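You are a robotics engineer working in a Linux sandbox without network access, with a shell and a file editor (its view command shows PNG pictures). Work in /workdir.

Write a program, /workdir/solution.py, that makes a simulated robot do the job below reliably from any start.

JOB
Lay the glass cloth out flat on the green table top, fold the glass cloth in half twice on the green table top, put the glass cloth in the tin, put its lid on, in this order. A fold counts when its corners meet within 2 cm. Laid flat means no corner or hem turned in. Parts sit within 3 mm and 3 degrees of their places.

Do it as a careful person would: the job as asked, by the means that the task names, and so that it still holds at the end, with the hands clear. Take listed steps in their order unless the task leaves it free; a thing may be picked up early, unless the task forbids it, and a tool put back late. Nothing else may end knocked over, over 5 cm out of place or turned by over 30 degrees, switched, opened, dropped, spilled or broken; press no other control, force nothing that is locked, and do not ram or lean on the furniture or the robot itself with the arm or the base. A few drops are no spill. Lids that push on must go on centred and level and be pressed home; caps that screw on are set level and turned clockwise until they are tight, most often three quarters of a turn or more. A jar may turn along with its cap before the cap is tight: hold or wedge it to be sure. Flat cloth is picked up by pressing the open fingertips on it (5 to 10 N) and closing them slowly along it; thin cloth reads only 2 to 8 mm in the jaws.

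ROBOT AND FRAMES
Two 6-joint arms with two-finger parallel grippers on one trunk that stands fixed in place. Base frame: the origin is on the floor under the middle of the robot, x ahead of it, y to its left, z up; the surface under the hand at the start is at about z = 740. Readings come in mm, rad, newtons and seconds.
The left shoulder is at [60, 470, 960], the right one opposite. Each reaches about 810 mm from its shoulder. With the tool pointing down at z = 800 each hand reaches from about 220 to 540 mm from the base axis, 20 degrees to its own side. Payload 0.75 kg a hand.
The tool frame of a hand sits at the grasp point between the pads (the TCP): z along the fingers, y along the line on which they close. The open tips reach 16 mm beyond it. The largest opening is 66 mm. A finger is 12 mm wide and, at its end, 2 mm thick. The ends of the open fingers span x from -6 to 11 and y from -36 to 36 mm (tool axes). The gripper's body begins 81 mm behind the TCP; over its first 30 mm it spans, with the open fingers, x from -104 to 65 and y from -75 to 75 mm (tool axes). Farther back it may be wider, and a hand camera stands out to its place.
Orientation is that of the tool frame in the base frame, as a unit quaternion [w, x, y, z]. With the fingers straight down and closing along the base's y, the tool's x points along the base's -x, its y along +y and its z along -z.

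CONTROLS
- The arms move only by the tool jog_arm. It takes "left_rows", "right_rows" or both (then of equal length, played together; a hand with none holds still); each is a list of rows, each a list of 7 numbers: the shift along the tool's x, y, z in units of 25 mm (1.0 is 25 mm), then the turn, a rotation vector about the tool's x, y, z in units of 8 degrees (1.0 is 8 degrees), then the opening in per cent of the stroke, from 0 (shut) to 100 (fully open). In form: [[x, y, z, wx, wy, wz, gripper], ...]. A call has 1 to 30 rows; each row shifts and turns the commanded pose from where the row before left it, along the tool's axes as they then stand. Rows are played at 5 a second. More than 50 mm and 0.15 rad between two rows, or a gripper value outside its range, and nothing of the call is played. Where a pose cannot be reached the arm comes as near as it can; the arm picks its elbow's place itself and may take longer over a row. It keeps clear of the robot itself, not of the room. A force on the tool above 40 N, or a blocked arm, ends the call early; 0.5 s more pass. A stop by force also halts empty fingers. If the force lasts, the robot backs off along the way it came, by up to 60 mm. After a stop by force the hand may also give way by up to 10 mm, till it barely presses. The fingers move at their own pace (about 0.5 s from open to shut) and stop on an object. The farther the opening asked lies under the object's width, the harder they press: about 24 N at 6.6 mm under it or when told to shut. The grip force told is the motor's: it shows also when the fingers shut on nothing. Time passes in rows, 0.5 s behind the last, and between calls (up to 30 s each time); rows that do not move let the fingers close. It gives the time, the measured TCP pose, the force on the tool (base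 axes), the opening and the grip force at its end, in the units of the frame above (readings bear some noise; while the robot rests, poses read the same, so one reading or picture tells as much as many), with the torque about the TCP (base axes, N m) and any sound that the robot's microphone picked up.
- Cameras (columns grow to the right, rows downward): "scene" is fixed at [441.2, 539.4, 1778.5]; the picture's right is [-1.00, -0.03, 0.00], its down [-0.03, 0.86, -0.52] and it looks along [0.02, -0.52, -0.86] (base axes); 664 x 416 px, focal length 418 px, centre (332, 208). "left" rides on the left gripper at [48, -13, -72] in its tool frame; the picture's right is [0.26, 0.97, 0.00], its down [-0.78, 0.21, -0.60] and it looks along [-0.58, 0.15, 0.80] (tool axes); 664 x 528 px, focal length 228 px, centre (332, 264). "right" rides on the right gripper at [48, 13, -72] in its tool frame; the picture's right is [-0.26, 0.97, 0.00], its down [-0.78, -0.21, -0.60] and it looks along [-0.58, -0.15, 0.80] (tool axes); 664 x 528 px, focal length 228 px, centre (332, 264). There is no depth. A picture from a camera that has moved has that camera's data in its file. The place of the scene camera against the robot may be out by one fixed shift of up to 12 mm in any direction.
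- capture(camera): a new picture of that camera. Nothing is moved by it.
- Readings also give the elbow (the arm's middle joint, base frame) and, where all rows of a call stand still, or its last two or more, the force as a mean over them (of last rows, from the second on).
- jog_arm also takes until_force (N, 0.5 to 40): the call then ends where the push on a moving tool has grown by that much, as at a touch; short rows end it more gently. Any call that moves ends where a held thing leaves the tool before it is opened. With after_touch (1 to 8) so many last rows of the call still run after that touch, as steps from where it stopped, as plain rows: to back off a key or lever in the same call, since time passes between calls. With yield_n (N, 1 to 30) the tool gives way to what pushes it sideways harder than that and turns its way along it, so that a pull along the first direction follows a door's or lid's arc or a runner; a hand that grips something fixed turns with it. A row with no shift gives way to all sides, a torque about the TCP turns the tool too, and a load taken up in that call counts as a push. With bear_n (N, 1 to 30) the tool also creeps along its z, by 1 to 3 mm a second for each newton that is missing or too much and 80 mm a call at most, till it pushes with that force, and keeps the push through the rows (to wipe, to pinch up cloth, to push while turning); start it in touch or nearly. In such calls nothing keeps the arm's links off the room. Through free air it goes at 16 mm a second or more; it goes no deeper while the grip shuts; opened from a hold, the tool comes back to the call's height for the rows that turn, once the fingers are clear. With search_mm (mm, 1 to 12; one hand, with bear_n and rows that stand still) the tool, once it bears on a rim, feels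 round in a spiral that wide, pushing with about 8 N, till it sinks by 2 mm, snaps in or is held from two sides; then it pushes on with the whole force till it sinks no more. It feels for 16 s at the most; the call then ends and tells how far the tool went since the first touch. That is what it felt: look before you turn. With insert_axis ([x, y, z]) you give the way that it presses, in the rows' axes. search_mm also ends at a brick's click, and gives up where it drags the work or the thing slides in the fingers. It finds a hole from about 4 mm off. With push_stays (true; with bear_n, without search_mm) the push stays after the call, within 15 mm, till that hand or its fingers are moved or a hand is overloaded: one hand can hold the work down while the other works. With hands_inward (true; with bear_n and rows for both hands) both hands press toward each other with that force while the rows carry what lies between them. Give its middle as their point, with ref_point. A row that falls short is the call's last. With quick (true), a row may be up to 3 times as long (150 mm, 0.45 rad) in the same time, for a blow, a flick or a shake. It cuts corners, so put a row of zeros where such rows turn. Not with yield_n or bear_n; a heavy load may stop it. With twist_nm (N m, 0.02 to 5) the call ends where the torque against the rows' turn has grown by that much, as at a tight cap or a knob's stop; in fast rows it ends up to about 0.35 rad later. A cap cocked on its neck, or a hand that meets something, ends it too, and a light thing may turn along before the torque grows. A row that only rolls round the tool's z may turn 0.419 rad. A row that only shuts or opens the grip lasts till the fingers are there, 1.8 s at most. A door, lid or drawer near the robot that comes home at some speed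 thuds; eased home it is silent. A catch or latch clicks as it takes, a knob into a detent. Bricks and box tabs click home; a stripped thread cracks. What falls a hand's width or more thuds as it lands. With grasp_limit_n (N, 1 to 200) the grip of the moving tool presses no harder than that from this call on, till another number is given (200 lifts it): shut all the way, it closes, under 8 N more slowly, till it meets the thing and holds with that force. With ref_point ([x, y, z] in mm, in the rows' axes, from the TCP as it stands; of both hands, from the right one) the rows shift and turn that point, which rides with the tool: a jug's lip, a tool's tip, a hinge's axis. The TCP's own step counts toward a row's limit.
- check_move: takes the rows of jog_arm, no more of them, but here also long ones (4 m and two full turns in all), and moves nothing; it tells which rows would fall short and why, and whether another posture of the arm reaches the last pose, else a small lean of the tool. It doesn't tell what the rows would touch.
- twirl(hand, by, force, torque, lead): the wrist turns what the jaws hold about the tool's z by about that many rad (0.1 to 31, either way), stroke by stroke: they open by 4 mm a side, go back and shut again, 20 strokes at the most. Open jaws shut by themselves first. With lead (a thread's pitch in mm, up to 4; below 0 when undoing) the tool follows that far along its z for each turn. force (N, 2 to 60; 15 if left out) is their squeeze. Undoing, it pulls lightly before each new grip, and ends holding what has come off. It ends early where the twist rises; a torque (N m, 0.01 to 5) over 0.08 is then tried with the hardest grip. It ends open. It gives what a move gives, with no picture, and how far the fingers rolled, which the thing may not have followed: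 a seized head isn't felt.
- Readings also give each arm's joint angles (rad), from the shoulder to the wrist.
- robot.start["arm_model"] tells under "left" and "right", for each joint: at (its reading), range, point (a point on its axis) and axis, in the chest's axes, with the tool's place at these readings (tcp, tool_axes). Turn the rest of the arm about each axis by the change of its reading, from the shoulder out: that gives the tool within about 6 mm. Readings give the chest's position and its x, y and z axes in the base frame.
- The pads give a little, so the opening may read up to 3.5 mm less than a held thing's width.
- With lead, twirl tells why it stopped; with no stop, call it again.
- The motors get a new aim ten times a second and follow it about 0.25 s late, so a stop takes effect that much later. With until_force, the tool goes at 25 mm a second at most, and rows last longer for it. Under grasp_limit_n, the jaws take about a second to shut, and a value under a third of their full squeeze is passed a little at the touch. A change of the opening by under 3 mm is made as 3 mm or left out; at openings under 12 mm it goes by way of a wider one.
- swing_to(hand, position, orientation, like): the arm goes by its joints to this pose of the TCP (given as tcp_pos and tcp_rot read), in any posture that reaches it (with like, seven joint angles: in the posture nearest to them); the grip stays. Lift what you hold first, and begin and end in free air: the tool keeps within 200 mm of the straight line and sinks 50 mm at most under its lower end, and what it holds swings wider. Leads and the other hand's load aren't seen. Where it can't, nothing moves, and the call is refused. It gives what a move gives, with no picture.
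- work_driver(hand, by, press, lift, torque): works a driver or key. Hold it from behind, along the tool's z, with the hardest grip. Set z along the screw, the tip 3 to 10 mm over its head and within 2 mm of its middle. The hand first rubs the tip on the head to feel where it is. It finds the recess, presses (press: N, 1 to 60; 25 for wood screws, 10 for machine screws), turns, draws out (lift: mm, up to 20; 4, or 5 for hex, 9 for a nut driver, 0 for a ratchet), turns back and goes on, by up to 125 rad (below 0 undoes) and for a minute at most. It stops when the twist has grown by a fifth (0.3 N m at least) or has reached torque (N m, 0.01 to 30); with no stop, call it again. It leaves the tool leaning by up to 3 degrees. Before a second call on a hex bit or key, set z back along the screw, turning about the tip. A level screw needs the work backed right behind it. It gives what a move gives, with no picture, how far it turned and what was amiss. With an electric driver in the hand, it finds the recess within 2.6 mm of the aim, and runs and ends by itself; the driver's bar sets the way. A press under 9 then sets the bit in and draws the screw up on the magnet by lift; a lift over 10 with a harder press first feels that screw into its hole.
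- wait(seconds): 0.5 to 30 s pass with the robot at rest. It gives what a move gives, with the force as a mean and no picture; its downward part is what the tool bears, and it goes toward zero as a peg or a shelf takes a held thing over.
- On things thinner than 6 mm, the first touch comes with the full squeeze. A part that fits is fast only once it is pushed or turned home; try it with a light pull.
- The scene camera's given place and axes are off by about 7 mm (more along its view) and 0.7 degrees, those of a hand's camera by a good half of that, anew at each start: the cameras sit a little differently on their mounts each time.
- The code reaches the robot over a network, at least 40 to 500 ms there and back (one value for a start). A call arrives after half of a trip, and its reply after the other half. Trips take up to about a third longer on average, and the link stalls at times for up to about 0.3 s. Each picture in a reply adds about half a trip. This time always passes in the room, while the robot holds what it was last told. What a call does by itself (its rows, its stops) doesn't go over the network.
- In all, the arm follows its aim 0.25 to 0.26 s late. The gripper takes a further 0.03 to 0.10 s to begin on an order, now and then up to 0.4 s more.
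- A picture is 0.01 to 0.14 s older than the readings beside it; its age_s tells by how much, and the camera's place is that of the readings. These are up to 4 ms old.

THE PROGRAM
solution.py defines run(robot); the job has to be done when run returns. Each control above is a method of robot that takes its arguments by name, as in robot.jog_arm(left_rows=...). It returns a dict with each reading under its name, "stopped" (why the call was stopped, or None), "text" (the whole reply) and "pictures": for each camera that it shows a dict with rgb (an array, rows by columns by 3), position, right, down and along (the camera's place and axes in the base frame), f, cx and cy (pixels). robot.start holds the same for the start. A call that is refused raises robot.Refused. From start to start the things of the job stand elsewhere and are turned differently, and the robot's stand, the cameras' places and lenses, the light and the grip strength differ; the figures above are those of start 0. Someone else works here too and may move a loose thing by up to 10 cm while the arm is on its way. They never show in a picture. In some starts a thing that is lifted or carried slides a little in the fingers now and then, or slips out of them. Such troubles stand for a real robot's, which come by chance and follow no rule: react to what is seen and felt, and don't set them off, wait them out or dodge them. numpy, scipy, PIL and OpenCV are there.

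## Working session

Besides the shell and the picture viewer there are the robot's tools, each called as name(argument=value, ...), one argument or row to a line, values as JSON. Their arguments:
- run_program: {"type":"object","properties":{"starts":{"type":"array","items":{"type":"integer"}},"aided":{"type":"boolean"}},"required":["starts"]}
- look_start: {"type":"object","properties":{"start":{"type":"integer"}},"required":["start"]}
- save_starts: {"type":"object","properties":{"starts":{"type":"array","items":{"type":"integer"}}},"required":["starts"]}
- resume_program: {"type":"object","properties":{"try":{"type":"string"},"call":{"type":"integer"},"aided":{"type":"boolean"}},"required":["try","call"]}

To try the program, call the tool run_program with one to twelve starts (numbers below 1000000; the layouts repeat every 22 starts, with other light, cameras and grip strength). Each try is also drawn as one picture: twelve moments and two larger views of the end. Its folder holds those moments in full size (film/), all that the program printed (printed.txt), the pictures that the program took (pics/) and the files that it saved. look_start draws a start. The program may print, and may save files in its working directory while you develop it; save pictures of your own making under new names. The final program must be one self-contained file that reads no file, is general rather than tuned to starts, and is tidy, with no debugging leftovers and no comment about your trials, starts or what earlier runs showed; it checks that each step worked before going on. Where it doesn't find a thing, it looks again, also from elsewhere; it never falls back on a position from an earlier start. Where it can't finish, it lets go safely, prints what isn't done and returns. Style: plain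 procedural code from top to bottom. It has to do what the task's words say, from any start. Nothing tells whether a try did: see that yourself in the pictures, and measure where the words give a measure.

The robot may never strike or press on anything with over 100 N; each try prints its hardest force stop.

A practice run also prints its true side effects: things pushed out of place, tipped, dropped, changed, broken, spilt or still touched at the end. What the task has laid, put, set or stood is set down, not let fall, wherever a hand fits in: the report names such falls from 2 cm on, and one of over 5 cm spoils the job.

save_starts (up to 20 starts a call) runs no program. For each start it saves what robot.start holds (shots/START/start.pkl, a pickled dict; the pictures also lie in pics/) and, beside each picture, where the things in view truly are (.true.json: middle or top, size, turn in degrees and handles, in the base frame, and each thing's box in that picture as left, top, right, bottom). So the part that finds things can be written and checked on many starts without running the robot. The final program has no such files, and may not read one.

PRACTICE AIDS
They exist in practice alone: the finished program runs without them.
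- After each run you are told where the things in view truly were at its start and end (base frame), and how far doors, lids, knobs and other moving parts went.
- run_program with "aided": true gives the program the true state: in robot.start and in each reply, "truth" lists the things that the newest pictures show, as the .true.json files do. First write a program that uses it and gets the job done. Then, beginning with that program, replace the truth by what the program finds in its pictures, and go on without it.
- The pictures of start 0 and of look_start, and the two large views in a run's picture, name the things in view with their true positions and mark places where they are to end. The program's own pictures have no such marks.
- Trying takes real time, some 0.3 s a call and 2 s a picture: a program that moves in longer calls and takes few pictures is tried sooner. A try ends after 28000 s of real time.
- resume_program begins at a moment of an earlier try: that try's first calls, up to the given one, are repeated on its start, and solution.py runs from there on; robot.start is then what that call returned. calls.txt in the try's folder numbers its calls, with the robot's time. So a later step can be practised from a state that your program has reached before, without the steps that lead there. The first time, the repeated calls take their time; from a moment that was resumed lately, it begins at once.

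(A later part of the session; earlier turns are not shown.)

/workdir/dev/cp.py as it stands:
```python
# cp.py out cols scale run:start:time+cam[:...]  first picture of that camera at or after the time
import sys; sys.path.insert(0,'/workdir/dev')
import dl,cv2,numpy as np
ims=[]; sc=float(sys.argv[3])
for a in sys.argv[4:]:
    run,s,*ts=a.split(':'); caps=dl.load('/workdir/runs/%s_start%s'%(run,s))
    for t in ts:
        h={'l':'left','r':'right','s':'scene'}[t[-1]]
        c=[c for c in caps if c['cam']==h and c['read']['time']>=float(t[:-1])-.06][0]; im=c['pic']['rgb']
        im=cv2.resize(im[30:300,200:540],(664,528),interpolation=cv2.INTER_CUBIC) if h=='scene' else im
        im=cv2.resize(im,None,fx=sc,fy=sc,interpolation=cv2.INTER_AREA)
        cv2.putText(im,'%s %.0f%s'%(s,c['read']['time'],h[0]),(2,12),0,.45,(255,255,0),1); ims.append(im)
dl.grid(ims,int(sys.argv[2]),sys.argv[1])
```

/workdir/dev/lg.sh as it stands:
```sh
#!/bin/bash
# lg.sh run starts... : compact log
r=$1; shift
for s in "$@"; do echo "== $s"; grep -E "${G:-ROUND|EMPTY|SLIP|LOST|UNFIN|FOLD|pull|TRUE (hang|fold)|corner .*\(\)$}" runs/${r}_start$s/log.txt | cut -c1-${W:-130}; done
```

View /workdir/view/a.png

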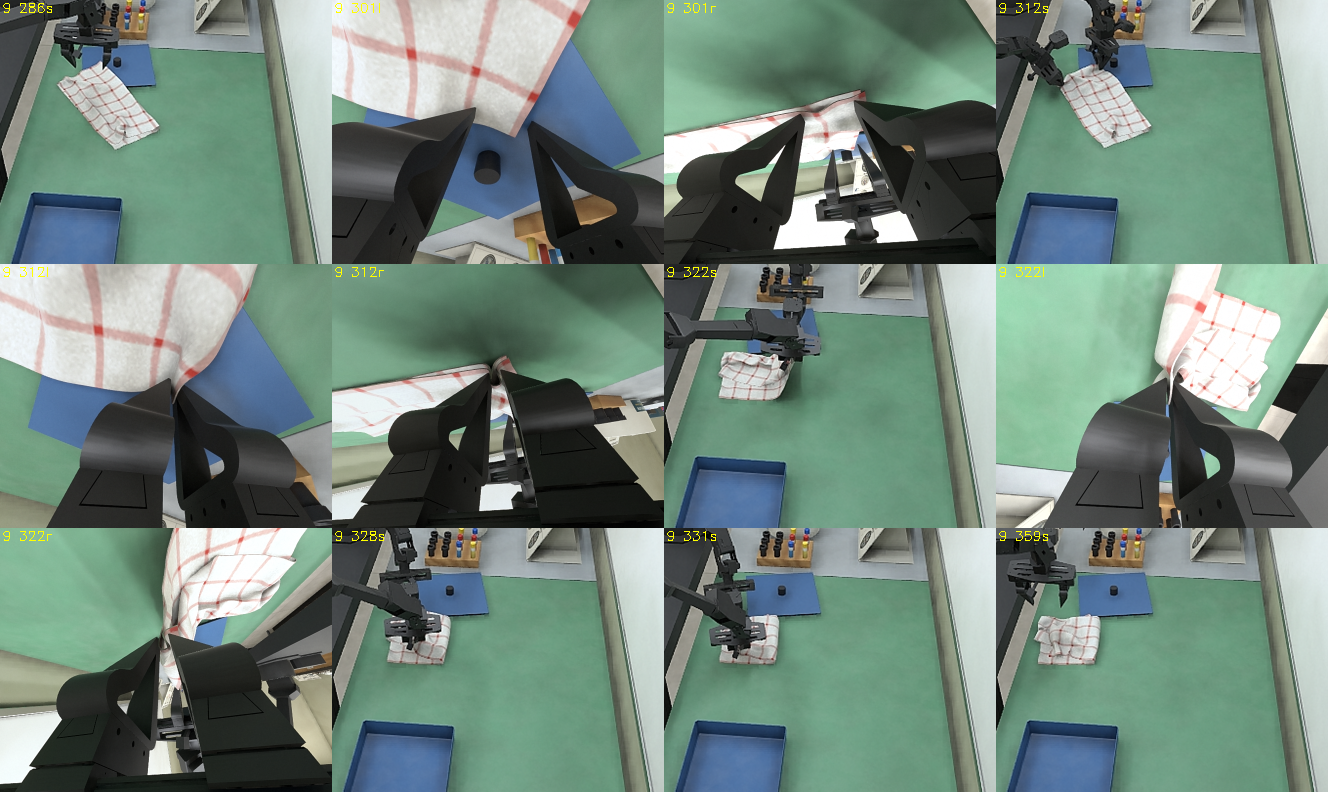

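```bash
cd /workdir; for s in 0 16 18 20 3 4 5 7 9; do echo "== $s"; sed -n '/STATE flat/,$p' runs/013_start$s/log.txt | grep -E "closed|TRUE|FOLD" | cut -c1-140 | tail -9; done; grep -n "def fold" -A48 runs/013_start9/solution.py | head -90
```

```text
== 0
188.4 TRUE fold hang open 0.26 top 959.0 ((430 93 803) (456 -248 801) (494 -256 798) (485 87 807))
201.8 TRUE rel open 0.49 top 764.0 ((334 103 744) (362 -250 741) (413 -260 741) (412 92 741))
201.8 FOLD1 scoop=True True
205.7 TRUE survey open 0.49 top 764.0 ((334 103 744) (362 -250 741) (413 -260 741) (412 92 741))
208.7 FOLD2 False
211.2 TRUE survey open 0.49 top 764.0 ((334 103 744) (362 -250 741) (413 -260 741) (412 92 741))
== 16
502.1 TRUE fold hang open 0.22 top 967.0 ((449 321 817) (475 -22 785) (555 6 770) (484 333 819))
515.0 TRUE rel open 0.53 top 773.0 ((354 320 743) (378 -31 741) (441 -36 746) (438 319 742))
515.0 FOLD1 scoop=True True
521.0 TRUE survey open 0.53 top 773.0 ((354 320 743) (378 -31 741) (441 -36 746) (438 319 742))
526.2 FOLD2 False
530.9 TRUE survey open 0.53 top 773.0 ((354 320 743) (378 -31 741) (441 -36 746) (438 319 742))
== 18
359.9 TRUE fold hang open 0.29 top 961.0 ((490 83 809) (526 -241 812) (434 -244 799) (449 97 816))
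369.3 TRUE rel open 0.51 top 772.0 ((430 89 753) (411 -223 741) (330 -242 741) (292 102 741))
369.3 FOLD1 scoop=True True
373.2 TRUE survey open 0.51 top 772.0 ((430 89 753) (411 -223 741) (330 -242 741) (292 102 741))
376.3 FOLD2 False
379.0 TRUE survey open 0.51 top 772.0 ((430 89 753) (411 -223 741) (330 -242 741) (292 102 741))
== 20
530.5 TRUE rel open 0.95 top 756.0 ((294 195 747) (285 -158 743) (633 -145 754) (614 195 742))
530.5 FOLD1 scoop=True False
536.1 TRUE survey open 0.95 top 756.0 ((294 195 747) (285 -158 743) (633 -145 754) (614 195 742))
539.8 TRUE survey open 0.95 top 756.0 ((294 195 747) (285 -158 743) (633 -145 754) (614 195 742))
539.8 FOLD2 False
543.8 TRUE survey open 0.95 top 756.0 ((294 195 747) (285 -158 743) (633 -145 754) (614 195 742))
== 3
317.4 TRUE fold hang open 0.09 top 956.0 ((492 193 804) (474 -151 780) (502 -171 780) (507 175 781))
326.4 TRUE rel open 0.52 top 761.0 ((403 198 743) (419 -143 741) (440 -170 749) (435 179 748))
326.4 FOLD1 scoop=False True
328.9 TRUE survey open 0.52 top 761.0 ((403 198 743) (419 -143 741) (440 -170 749) (435 179 748))
354.0 TRUE fold hang open 0.14 top 958.0 ((323 -59 753) (311 -172 745) (405 -139 801) (436 -127 796))
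362.9 TRUE rel open 0.27 top 778.0 ((335 -7 741) (312 -102 741) (397 -58 746) (427 -24 741))
362.9 FOLD2 True
366.1 TRUE survey open 0.27 top 778.0 ((335 -7 741) (312 -102 741) (397 -58 746) (427 -24 741))
== 4
526.0 TRUE fold hang open 0.25 top 958.0 ((448 -163 815) (480 -134 817) (508 181 804) (452 161 802))
538.8 TRUE rel open 0.55 top 760.0 ((380 -165 750) (421 -140 741) (439 183 747) (380 138 742))
538.8 FOLD1 scoop=True True
544.8 TRUE survey open 0.55 top 760.0 ((380 -165 750) (421 -140 741) (439 183 747) (380 138 742))
550.0 FOLD2 False
555.0 TRUE survey open 0.55 top 760.0 ((380 -165 750) (421 -140 741) (439 183 747) (380 138 742))
== 5
282.5 TRUE fold hang open 0.09 top 958.0 ((477 220 798) (488 -128 784) (494 -142 781) (483 202 778))
291.5 TRUE rel open 0.52 top 763.0 ((402 228 741) (422 -127 741) (437 -137 741) (431 209 741))
291.5 FOLD1 scoop=False True
293.9 TRUE survey open 0.52 top 763.0 ((402 228 741) (422 -127 741) (437 -137 741) (431 209 741))
309.8 TRUE fold hang open 0.18 top 954.0 ((287 -66 741) (262 -148 741) (428 -189 822) (418 -125 790))
319.6 TRUE rel open 0.31 top 781.0 ((293 -35 741) (234 -108 741) (435 -78 741) (397 -11 752))
319.6 FOLD2 True
322.6 TRUE survey open 0.31 top 781.0 ((293 -35 741) (234 -108 741) (435 -78 741) (397 -11 752))
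== 7
386.7 TRUE fold hang open 0.08 top 961.0 ((474 206 776) (463 -143 787) (466 -144 784) (477 208 776))
398.4 TRUE rel open 0.50 top 755.0 ((427 214 745) (424 -142 741) (435 -141 741) (433 212 751))
398.4 FOLD1 scoop=False True
402.5 TRUE survey open 0.50 top 755.0 ((427 214 745) (424 -142 741) (435 -141 741) (433 212 751))
424.6 TRUE fold hang open 0.19 top 957.0 ((335 -73 741) (258 -144 741) (422 -136 805) (404 -79 783))
437.4 TRUE rel open 0.33 top 783.0 ((333 -41 741) (188 -91 736) (439 -83 741) (388 -34 741))
437.4 FOLD2 True
442.6 TRUE survey open 0.33 top 783.0 ((333 -41 741) (188 -91 736) (439 -83 741) (388 -34 741))
== 9
245.6 TRUE fold hang open 0.07 top 957.0 ((455 95 782) (451 -250 781) (467 -256 777) (484 94 783))
257.5 TRUE rel open 0.50 top 754.0 ((428 94 745) (437 -258 741) (441 -260 748) (432 93 753))
257.5 FOLD1 scoop=False True
261.4 TRUE survey open 0.50 top 754.0 ((428 94 745) (437 -258 741) (441 -260 748) (432 93 753))
282.1 TRUE fold hang open 0.17 top 949.0 ((291 -103 742) (340 -203 741) (400 -206 772) (436 -102 802))
293.9 TRUE rel open 0.30 top 779.0 ((290 -66 741) (366 -119 741) (406 -105 744) (426 -6 741))
293.9 FOLD2 True
299.2 TRUE survey open 0.30 top 779.0 ((290 -66 741) (366 -119 741) (406 -105 744) (426 -6 741))
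1234:def fold_along(spots, ends, way):
1235-    """Lift the cloth by both ends of its middle line and drag it out, doubled, that way."""
1236-    if not take(spots, edge_below):
1237-        return False
1238-    tips = {hand: pose_of(hand)[0] for hand in HANDS}
1239-    middle, run = (tips["left"] + tips["right"]) / 2, unit(tips["left"] - tips["right"])
1240-    span = hands_apart() - (14 if spots["left"]["closing"] == spots["left"]["inward"] else 0)
1241-    lifted = [{hand: at(middle + SIDE[hand] * span / 2 * run, TABLE + z) for hand in HANDS} for z in (40, 120, 205)]
1242-    centre, line = ends
1243-    stations = dragging({hand: centre + SIDE[hand] * span / 2 * direction(line) for hand in HANDS},
1244-                        -(CLOTH / 2 + 40) * direction(way), CLOTH / 2 + 5)
1245-    carry(lifted + stations[:1], 120)
1246-    true_cloth("fold hang", True)  #D
1247-    [snap(hand) for hand in HANDS]  #D
1248-    held = carry(stations[1:], 140)
1249-    let_go(HANDS)
1250-    return held
1251-
1252-
1253-def first_fold(view):
1254-    near_left, near_right, far_right, far_left = four_corners(view)
1255-    spots = {"left": edge_spot(far_left, near_left, FOLD["scoop"]), "right": edge_spot(near_right, far_right, FOLD["scoop"])}
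1256-    return fold_along(spots, (np.array([NEAR_HEM + 22, state["middle"]]), 90), 180)
1257-
1258-
1259-def second_fold(view):
1260-    near_left, near_right, far_right, far_left = four_corners(view)
1261-    near, far = edge_spot(near_left, near_right, True), edge_spot(far_right, far_left, True)
1262-    y = max(85.0, solid("tin", state["tin"])[:, 1].max() + CLOTH / 2 + 70)
1263-    y = min(y, solid("lid", state["lid"])[:, 1].min() - 35)
1264-    for spots, line in (({"left": far, "right": near}, 0), ({"left": near, "right": far}, 180)):
1265-        if plan_pinch(spots):
1266-            return fold_along(spots, (np.array([NEAR_HEM + 95, y]), line), 90)
1267-    return False
1268-
1269-
1270-# ---------------------------------------------------------------- the job
1271-
1272-def begin(robot):
1273-    start = robot.start
1274-    state.clear()
1275-    state.update({"robot": robot, "readings": start, "sightings": [], "table colour": {},
1276-                  "offsets": {camera: np.zeros(6) for camera in ("scene",) + HANDS},
1277-                  "mount": {hand: np.zeros(3) for hand in HANDS},
1278-                  "mounts seen": {hand: [] for hand in HANDS}})
1279-    state["shoulder"] = {hand: np.add(start["chest position"], start["arm_model"][hand]["point"][1])
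1280-                         for hand in HANDS}
1281-    state["aim"] = {hand: read_pose(hand) for hand in HANDS}
1282-    state["opening"] = {hand: 100.0 for hand in HANDS}
```

```bash
cd /workdir; python3 dev/cp.py a 4 0.5 013:7:386l:386r 013:9:245l:245r 013:5:282l:282r 013:3:317l:317r; sed -n '/STATE flat/,/TRUE rel/p' runs/013_start7/log.txt | cut -c1-140; grep -n "^def pinch" -A42 runs/013_start9/solution.py | sed -n 1,90p
```

```text
360.2 STATE flat
364.2   . l [446.5 185.7 814.5] lag [-2.75 -0.80 -0.54] hd -91 tl 0 F [-3.4 3.0 0.90] g 66.0 w1670
364.2   . r [448.5 -134.8 818.9] lag [0.66 -3.1 3.9] hd 91 tl 0 F [-4.9 -4.4 1.40] g 65.7 w1670
364.2 edge left [449.4 198.5] [449.4 206.8]
364.2 edge right [447.9 -143.7] [446.8 -152.2]
367.2   . l [452.5 191.3 752.8] lag [3.1 -3.6 3.8] hd -91 tl 1 F [1.10 -0.10 1.70] g 43.9 w1676
367.2   . r [449.8 -135.7 756.6] lag [1.92 4.5 7.6] hd 91 tl 0 F [0.20 0.70 1.10] g 43.6 w1676
369.4   . l [450.4 195.1 752.6] lag [4.1 -3.3 3.6] hd -91 tl 1 F [0.60 -0.50 1.80] g 43.9 w1679
369.4   . r [448.7 -140.9 756.1] lag [2.79 3.9 7.1] hd 90 tl 0 F [0.90 0.40 1.80] g 43.6 w1679
369.4 landing left=[1.01 0.24 12.6] right=[0.87 -0.65 16.1]
371.3   . l [450.1 195.3 742.9] lag [3.8 -3.1 8.2] hd -91 tl 1 F [-2.70 2.70 9.8] g 44.2 w1683
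371.3   . r [448.7 -141.3 741.9] lag [2.75 3.5 8.0] hd 91 tl 0 F [-1.60 -1.50 4.7] g 43.6 w1683
371.3 pressed left=([3.8 -3.1 2.94] 7.5) right=([2.75 3.5 1.88] 3.2)
373.1   . l [450.3 195.2 742.9] lag [4.0 -3.2 8.2] hd -91 tl 1 F [-2.50 3.0 9.3] g 44.2 w1688
373.1   . r [449.2 -140.8 741.8] lag [3.3 3.9 12.7] hd 91 tl 0 F [-3.9 -2.90 10.4] g 43.6 w1688
373.1 pressed left=([4.0 -3.2 2.95] 7.8) right=([3.3 3.9 1.78] 7.5)
380.5   . l [451.3 192.7 742.9] lag [5.0 -5.7 8.1] hd -91 tl 1 F [-1.50 1.30 7.6] g 2.30 w1717
380.5   . r [451.0 -139.2 742.2] lag [5.0 5.6 13.1] hd 90 tl 1 F [-3.9 -3.0 9.9] g 3.0 w1717
382.9   . l [445.4 196.7 743.7] lag [-0.86 -1.72 -8.3] hd -91 tl -0 F [4.4 -2.70 -2.50] g 2.30 w1729
382.9   . r [445.3 -144.1 744.2] lag [-0.61 0.64 -7.8] hd 90 tl -1 F [4.4 4.8 -3.2] g 2.60 w1729
386.7   . l [476.6 200.7 941.6] lag [-3.4 -2.84 -1.97] hd -91 tl 0 F [-5.7 3.4 -0.80] g 2.30 w1746
386.7   . r [478.5 -135.6 946.9] lag [-1.52 1.69 3.3] hd 90 tl -0 F [-7.0 -5.3 -1.80] g 2.60 w1746
386.7 TRUE fold hang open 0.08 top 961.0 ((474 206 776) (463 -143 787) (466 -144 784) (477 208 776))
392.8   . l [271.2 198.5 750.8] lag [4.2 -5.0 4.8] hd -91 tl 1 F [0.20 -1.70 2.80] g 2.30 w1781
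392.8   . r [272.4 -134.3 753.1] lag [5.4 2.99 7.1] hd 91 tl 1 F [2.10 0.60 2.10] g 2.60 w1781
394.0   . l [270.7 198.5 748.3] lag [3.7 -5.0 5.3] hd -91 tl 1 F [-0.20 -0.60 3.0] g 2.30 w1786
394.0   . r [272.1 -134.8 750.7] lag [5.1 2.52 7.7] hd 91 tl 1 F [0.00 0.00 2.80] g 2.60 w1786
395.6   . l [269.9 199.7 746.8] lag [2.92 -3.8 3.8] hd -91 tl 1 F [-0.10 -1.00 1.90] g 34.3 w1791
395.6   . r [272.4 -135.6 749.3] lag [5.4 1.73 6.3] hd 91 tl 0 F [0.70 -0.90 0.80] g 33.7 w1791
397.2   . l [264.7 206.7 822.7] lag [-2.26 3.2 -7.3] hd -91 tl -0 F [-0.60 -0.10 -1.80] g 34.3 w1794
397.2   . r [268.1 -141.6 824.5] lag [1.12 -4.3 -5.5] hd 91 tl -1 F [-0.20 -0.30 -1.90] g 33.7 w1794
398.4   . l [265.1 206.4 824.7] lag [-1.90 2.84 -5.3] hd -91 tl -1 F [-0.80 0.50 -2.60] g 66.0 w1795
398.4   . r [267.1 -141.3 825.6] lag [0.06 -4.1 -4.4] hd 91 tl -1 F [-1.40 -0.70 -2.00] g 65.7 w1795
398.4 TRUE rel open 0.50 top 755.0 ((427 214 745) (424 -142 741) (435 -141 741) (433 212 751))
920:def pinch(spots, axes):
921-    """Press the open fingertips on the cloth and close them.
922-
923-    A first descent shows how far the arms trail; the second comes the same way and allows for it.
924-    """
925-    def descend(places, **options):
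926-        follow({hand: [(at(place + 9 * direction(azimuth(hand, place) + 90), TABLE + 38),
927-                        axes[hand], spots[hand]["opening"]),
928-                       (at(place, TABLE + 20), None, None), (at(place, TABLE + 9), None, None)]
929-                for hand, place in places.items()}, speed=130, **options)
930-
931-    aims = {hand: spot["place"] + spot["inset"] for hand, spot in spots.items()}
932-    descend(aims)
933-    places = {hand: 2 * aim - pose_of(hand)[0][:2] for hand, aim in aims.items()}
934-    descend(places, rest=3)
935-    note("landing", {hand: pose_of(hand)[0] - at(aim, TABLE) for hand, aim in aims.items()})  #D
936-    press(places, 5.0)
937-    [snap(hand) for hand in aims if PRESS_PICS]  #D
938-    set_grip(spots, 0)
939-    [snap(hand) for hand in aims if PRESS_PICS]  #D
940-    move({hand: (at(place, TABLE + 12), None, None) for hand, place in places.items()}, speed=60)
941-
942-
943-def take(spots, look):
944-    """Look closely at spots and pinch them. Returns whether all are held."""
945-    axes = plan_pinch(spots)
946-    if not axes or not travel({hand: over(spots[hand], axes[hand]) for hand in spots}, height=865.0):
947-        return False
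948-    spots = {hand: look(hand, spot) for hand, spot in spots.items()}
949-    if not all(spots.values()):
950-        return False
951-    if not all(within_reach(hand, at(spot["place"] + spot["inset"], TABLE), axes[hand])
952-               for hand, spot in spots.items()):
953-        axes = plan_pinch(spots)
954-        if not axes:
955-            return False
956-    pinch(spots, axes)
957-    for _ in range(2):
958-        empty = [hand for hand in spots if not holds_cloth(hand)]
959-        if not empty:
960-            break
961-        note("EMPTY", empty)  #D
962-        move({hand: over(spots[hand], axes[hand]) for hand in empty})
```

View /workdir/view/a.png

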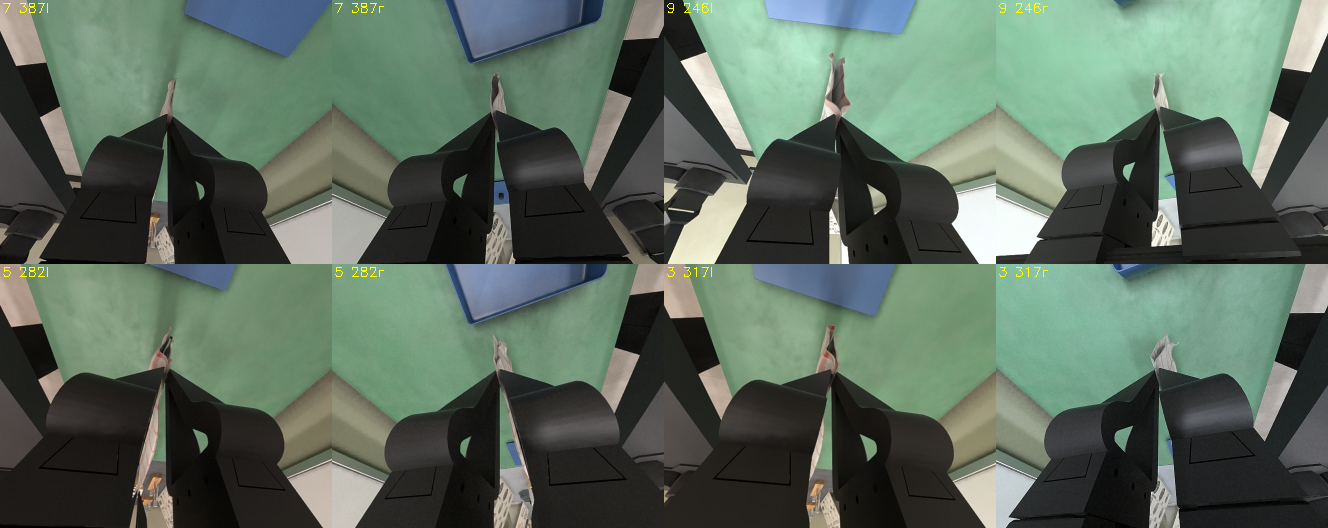

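```bash
cd /workdir; grep -n -E "^def (let_go|lay_out|corner_spot|lay_down|drag_out|stretch|hang)" runs/013_start9/solution.py; awk '/^def let_go/,/^def plan_carry/' runs/013_start9/solution.py | head -40;  awk '/^def corner_spot/,/^def edge_spot/' runs/013_start9/solution.py | head -20; awk '/^def lay_out/,/^def spread/' runs/013_start9/solution.py | head -50; G="ROUND|STATE flat" W=60 dev/lg.sh 013 0 2 3 4 5 7 9 16 18 20 | paste -s | sed 's/==/\n/g; s/ROUND//g; s/area//g; s/\t/ |/g; s/  */ /g'
```

```text
833:def corner_spot(corner, toward, care):
974:def let_go(hands):
1144:def stretch_hem():
1160:def lay_out(span, inward, short):
1358:def let_go(hands):
def let_go(hands):
    """Open the fingers just over the table and draw them up out of the cloth."""
    tips = {hand: aim_of(hand)[0][:2] for hand in hands}
    if len(hands) == 2 and PINCH["release"] == 1:
        move({hand: (at(tips[hand], TABLE + 6), None, None) for hand in hands}, speed=100, rest=3)
        press(tips, 3.0)
        set_grip(hands, 50)
    elif len(hands) == 2 and PINCH["release"] == 2:
        move({hand: (at(tips[hand], TABLE + 3), None, None) for hand in hands}, speed=100)
        set_grip(hands, 24)
        move({hand: (at(tips[hand] + 38 * unit(tips[hand] - tips[OTHER[hand]]), TABLE + 8), None, None) for hand in hands}, speed=70)
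    else:
        move({hand: (at(tips[hand], TABLE + 3), None, None) for hand in hands}, speed=100)
        set_grip(hands, 34)
    move({hand: (at(aim_of(hand)[0], TABLE + 90), None, None) for hand in hands}, speed=150)


def plan_carry(stations, start=None):
def let_go(hands):
    _D['rel']={h:pose_of(h)[0][:2] for h in hands}; _lg(hands)
    if len(hands)==2:
        move({h:(None,None,STROKE) for h in hands}); held_closeups('rel')
def run(robot):
    begin(robot)
    FOLD['scoop']=start_no()%2==0
    try:
        make_room()
        dump_state('room')
        try: view=lay_flat()
        except Unfinished as e:
            note('UNFINISHED',e); view=survey(); draw('last',view)
        dump_state('flat'); PINCH['release']=0
        if view['area']>.9*CLOTH**2:
            note('FOLD1',FOLD,first_fold(view))
            view=survey(np.array([NEAR_HEM+CLOTH/4+15,state['middle']])); draw('fold1',view,four_corners(view)); dump_state('fold1')
            note('FOLD2',second_fold(view))
            view=survey(); draw('fold2',view,four_corners(view))
    except Unfinished as e:
        note('UNFINISHED',e)
    dump_state('end')
def corner_spot(corner, toward, care):
    """How to pinch a corner whose hem runs about toward that bearing.

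    A spot tells the place on the outline, the bearing along which the fingers close,
    the way from the place to the fingertips and how much the bearing matters.
    """
    turn = 45 * np.sign(wrapped(toward - corner["inward"]))
    along, across = corner["inward"] + turn, corner["inward"] - turn
    return dict(corner, closing=along, care=care, opening=PINCH["opening"],
                inset=PINCH["along"] * direction(along) + PINCH["across"] * direction(across))


def as_hem(left, right):
    """Two corners as the ends of one hem: their spots by the hand that is to take each."""
    run = left["place"] - right["place"]
    care = 1.0 if np.linalg.norm(run) > 250 else 0.3
    return {"left": corner_spot(left, bearing(-run), care), "right": corner_spot(right, bearing(run), care)}


def plan_pinch(spots):
def lay_out(span, inward, short):
    """Drag the hanging cloth onto the table, toward the robot or away from it, and let go.

    Laid short, its far hem ends up nearer the robot. Returns about where its centre lies.
    """
    near = NEAR_HEM + PINCH["across"]
    if inward:
        runs = [(x, near) for x in range(520 if short else 700, 400, -20)]
    else:
        runs = [(near - 10, x) for x in range(615, 400, -15)]
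    for start, end in runs:
        stations = dragging(abreast(end, 0, span), [start - end, 0], CLOTH)
        if plan_carry([stations[0], stations[-1]])[1] < 260:
            break
    note("lay", start, end)  #D
    carry(stations[:1], 200)
    true_cloth("hang", True)  #D
    carry(stations[1:], 200)
    let_go(HANDS)
    return np.array([end + (1 if inward else -1) * min(abs(start - end), CLOTH) / 2, state["middle"]])


def lay_flat():
    """Hang the cloth by a hem and drag it out, until it lies flat. Returns its plan."""
    generator = np.random.default_rng(0)
    centre, hung = None, 0
    for attempt in range(FLAT_TRIES):
        def luck():
            return generator.normal(0, 0.5 * attempt)

        view = survey(centre)
        faults = flatness_faults(view)
        note("ROUND", attempt, "area", view["area"] / CLOTH ** 2, faults)  #D
        faults = round_hook(attempt, faults)  #D
        if not faults:
            draw("flat", view)  #D
            return view
        hems, centre = likely_hems(view, luck, hung), view["centre"]
        hem = next((hem for hem in hems if plan_pinch(hem)), None)
        spread = view["area"] > 0.6 * CLOTH ** 2
        if hems and length_of(hems[0]) < 150 and abs(centre[1] - state["middle"] / 2) < 170:
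            part_corners(view, hems[0])
        elif hem is None or not spread and hem is not hems[0]:
            fetch_cloth(view, luck)
            centre, hung = None, 0
        elif take(hem, corner_below):
            run = hem["left"]["place"] - hem["right"]["place"]
            inward = not spread or (centre - hem["right"]["place"]) @ [run[1], -run[0]] > 0
            span = stretch_hem()
            if not all(holds_cloth(hand) for hand in HANDS):  #D

 0 | 25.2 0 0.24 a hem is short or bent, a corner is | 53.0 1 0.27 6 corners show | 94.8 2 1.00 a hem is short or bent |132.9 3 1.04 a corner is blunt |171.0 4 1.04 |171.0 STATE flat |
 2 | 29.8 0 0.31 a hem is short or bent, a corner is | 61.0 1 0.53 a hem is short or bent, a corner is |115.9 2 0.91 a hem is short or bent, a corner is |177.3 3 0.98 3 corners show |227.2 4 1.02 3 corners show |292.1 5 1.02 3 corners show |358.8 6 1.00 5 corners show |367.3 7 1.00 a hem is short or bent, a corner is |400.6 STATE flat |
 3 | 33.7 0 0.24 6 corners show | 58.7 1 0.30 7 corners show |101.6 2 0.96 |139.6 3 1.03 a corner is blunt, a hem is short or |179.7 4 1.03 a corner is blunt |219.6 5 1.04 a corner is blunt, a hem is short or |262.9 6 1.03 a corner is blunt |297.8 7 1.03 |297.8 STATE flat |
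 4 | 36.9 0 0.29 a hem is short or bent, a corner is | 74.0 1 0.40 a hem is short or bent, a corner is |150.3 2 1.04 a hem is short or bent, a corner is |206.2 3 1.03 a hem is short or bent, a corner is |274.1 4 1.04 3 corners show |330.3 5 1.04 3 corners show |380.3 6 1.03 3 corners show |432.1 7 1.04 3 corners show |499.7 STATE flat |
 5 | 27.9 0 0.26 7 corners show | 57.6 1 0.38 3 corners show |102.6 2 1.02 a hem is short or bent, a corner is |137.2 3 1.03 a hem is short or bent, a corner is |171.1 4 1.04 a hem is short or bent, a corner is |216.2 5 1.06 a corner is blunt |262.4 6 1.05 |262.4 STATE flat |
 7 | 17.7 0 0.26 a hem is short or bent, a corner is | 46.4 1 0.63 5 corners show |100.7 2 0.98 a hem is short or bent |152.0 3 1.02 a hem is short or bent, a corner is |208.5 4 1.03 a hem is short or bent |257.7 5 1.03 a corner is blunt |310.8 6 1.05 a corner is blunt |360.2 7 1.04 |360.2 STATE flat |
 9 | 31.4 0 0.23 5 corners show | 66.6 1 0.35 6 corners show |118.4 2 0.94 5 corners show |167.8 3 1.04 |220.1 4 1.05 |220.1 STATE flat |
 16 | 37.2 0 0.25 3 corners show | 76.1 1 0.31 5 corners show |139.0 2 1.01 |201.8 3 0.72 a corner is blunt, a hem is short or |265.4 4 0.77 a corner is blunt, a hem is short or |339.8 5 0.71 a hem is short or bent |395.5 6 0.70 a hem is short or bent |455.1 7 1.03 |455.1 STATE flat |
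 18 | 26.0 0 0.20 5 corners show | 56.0 1 0.22 5 corners show | 87.0 2 0.24 6 corners show |128.6 3 0.24 6 corners show |156.4 4 0.22 a hem is short or bent |225.2 5 0.61 18 corners show |248.4 6 0.54 17 corners show |285.7 7 0.89 6 corners show |340.8 STATE flat |
 20 | 47.6 0 0.24 6 corners show | 85.2 1 0.34 5 corners show |137.7 2 0.82 5 corners show |182.3 3 0.94 3 corners show |235.3 4 1.05 a corner is blunt |300.8 5 1.04 5 corners show |328.5 6 0.89 5 corners show |389.2 7 1.02 a corner is blunt |467.6 STATE flat
```

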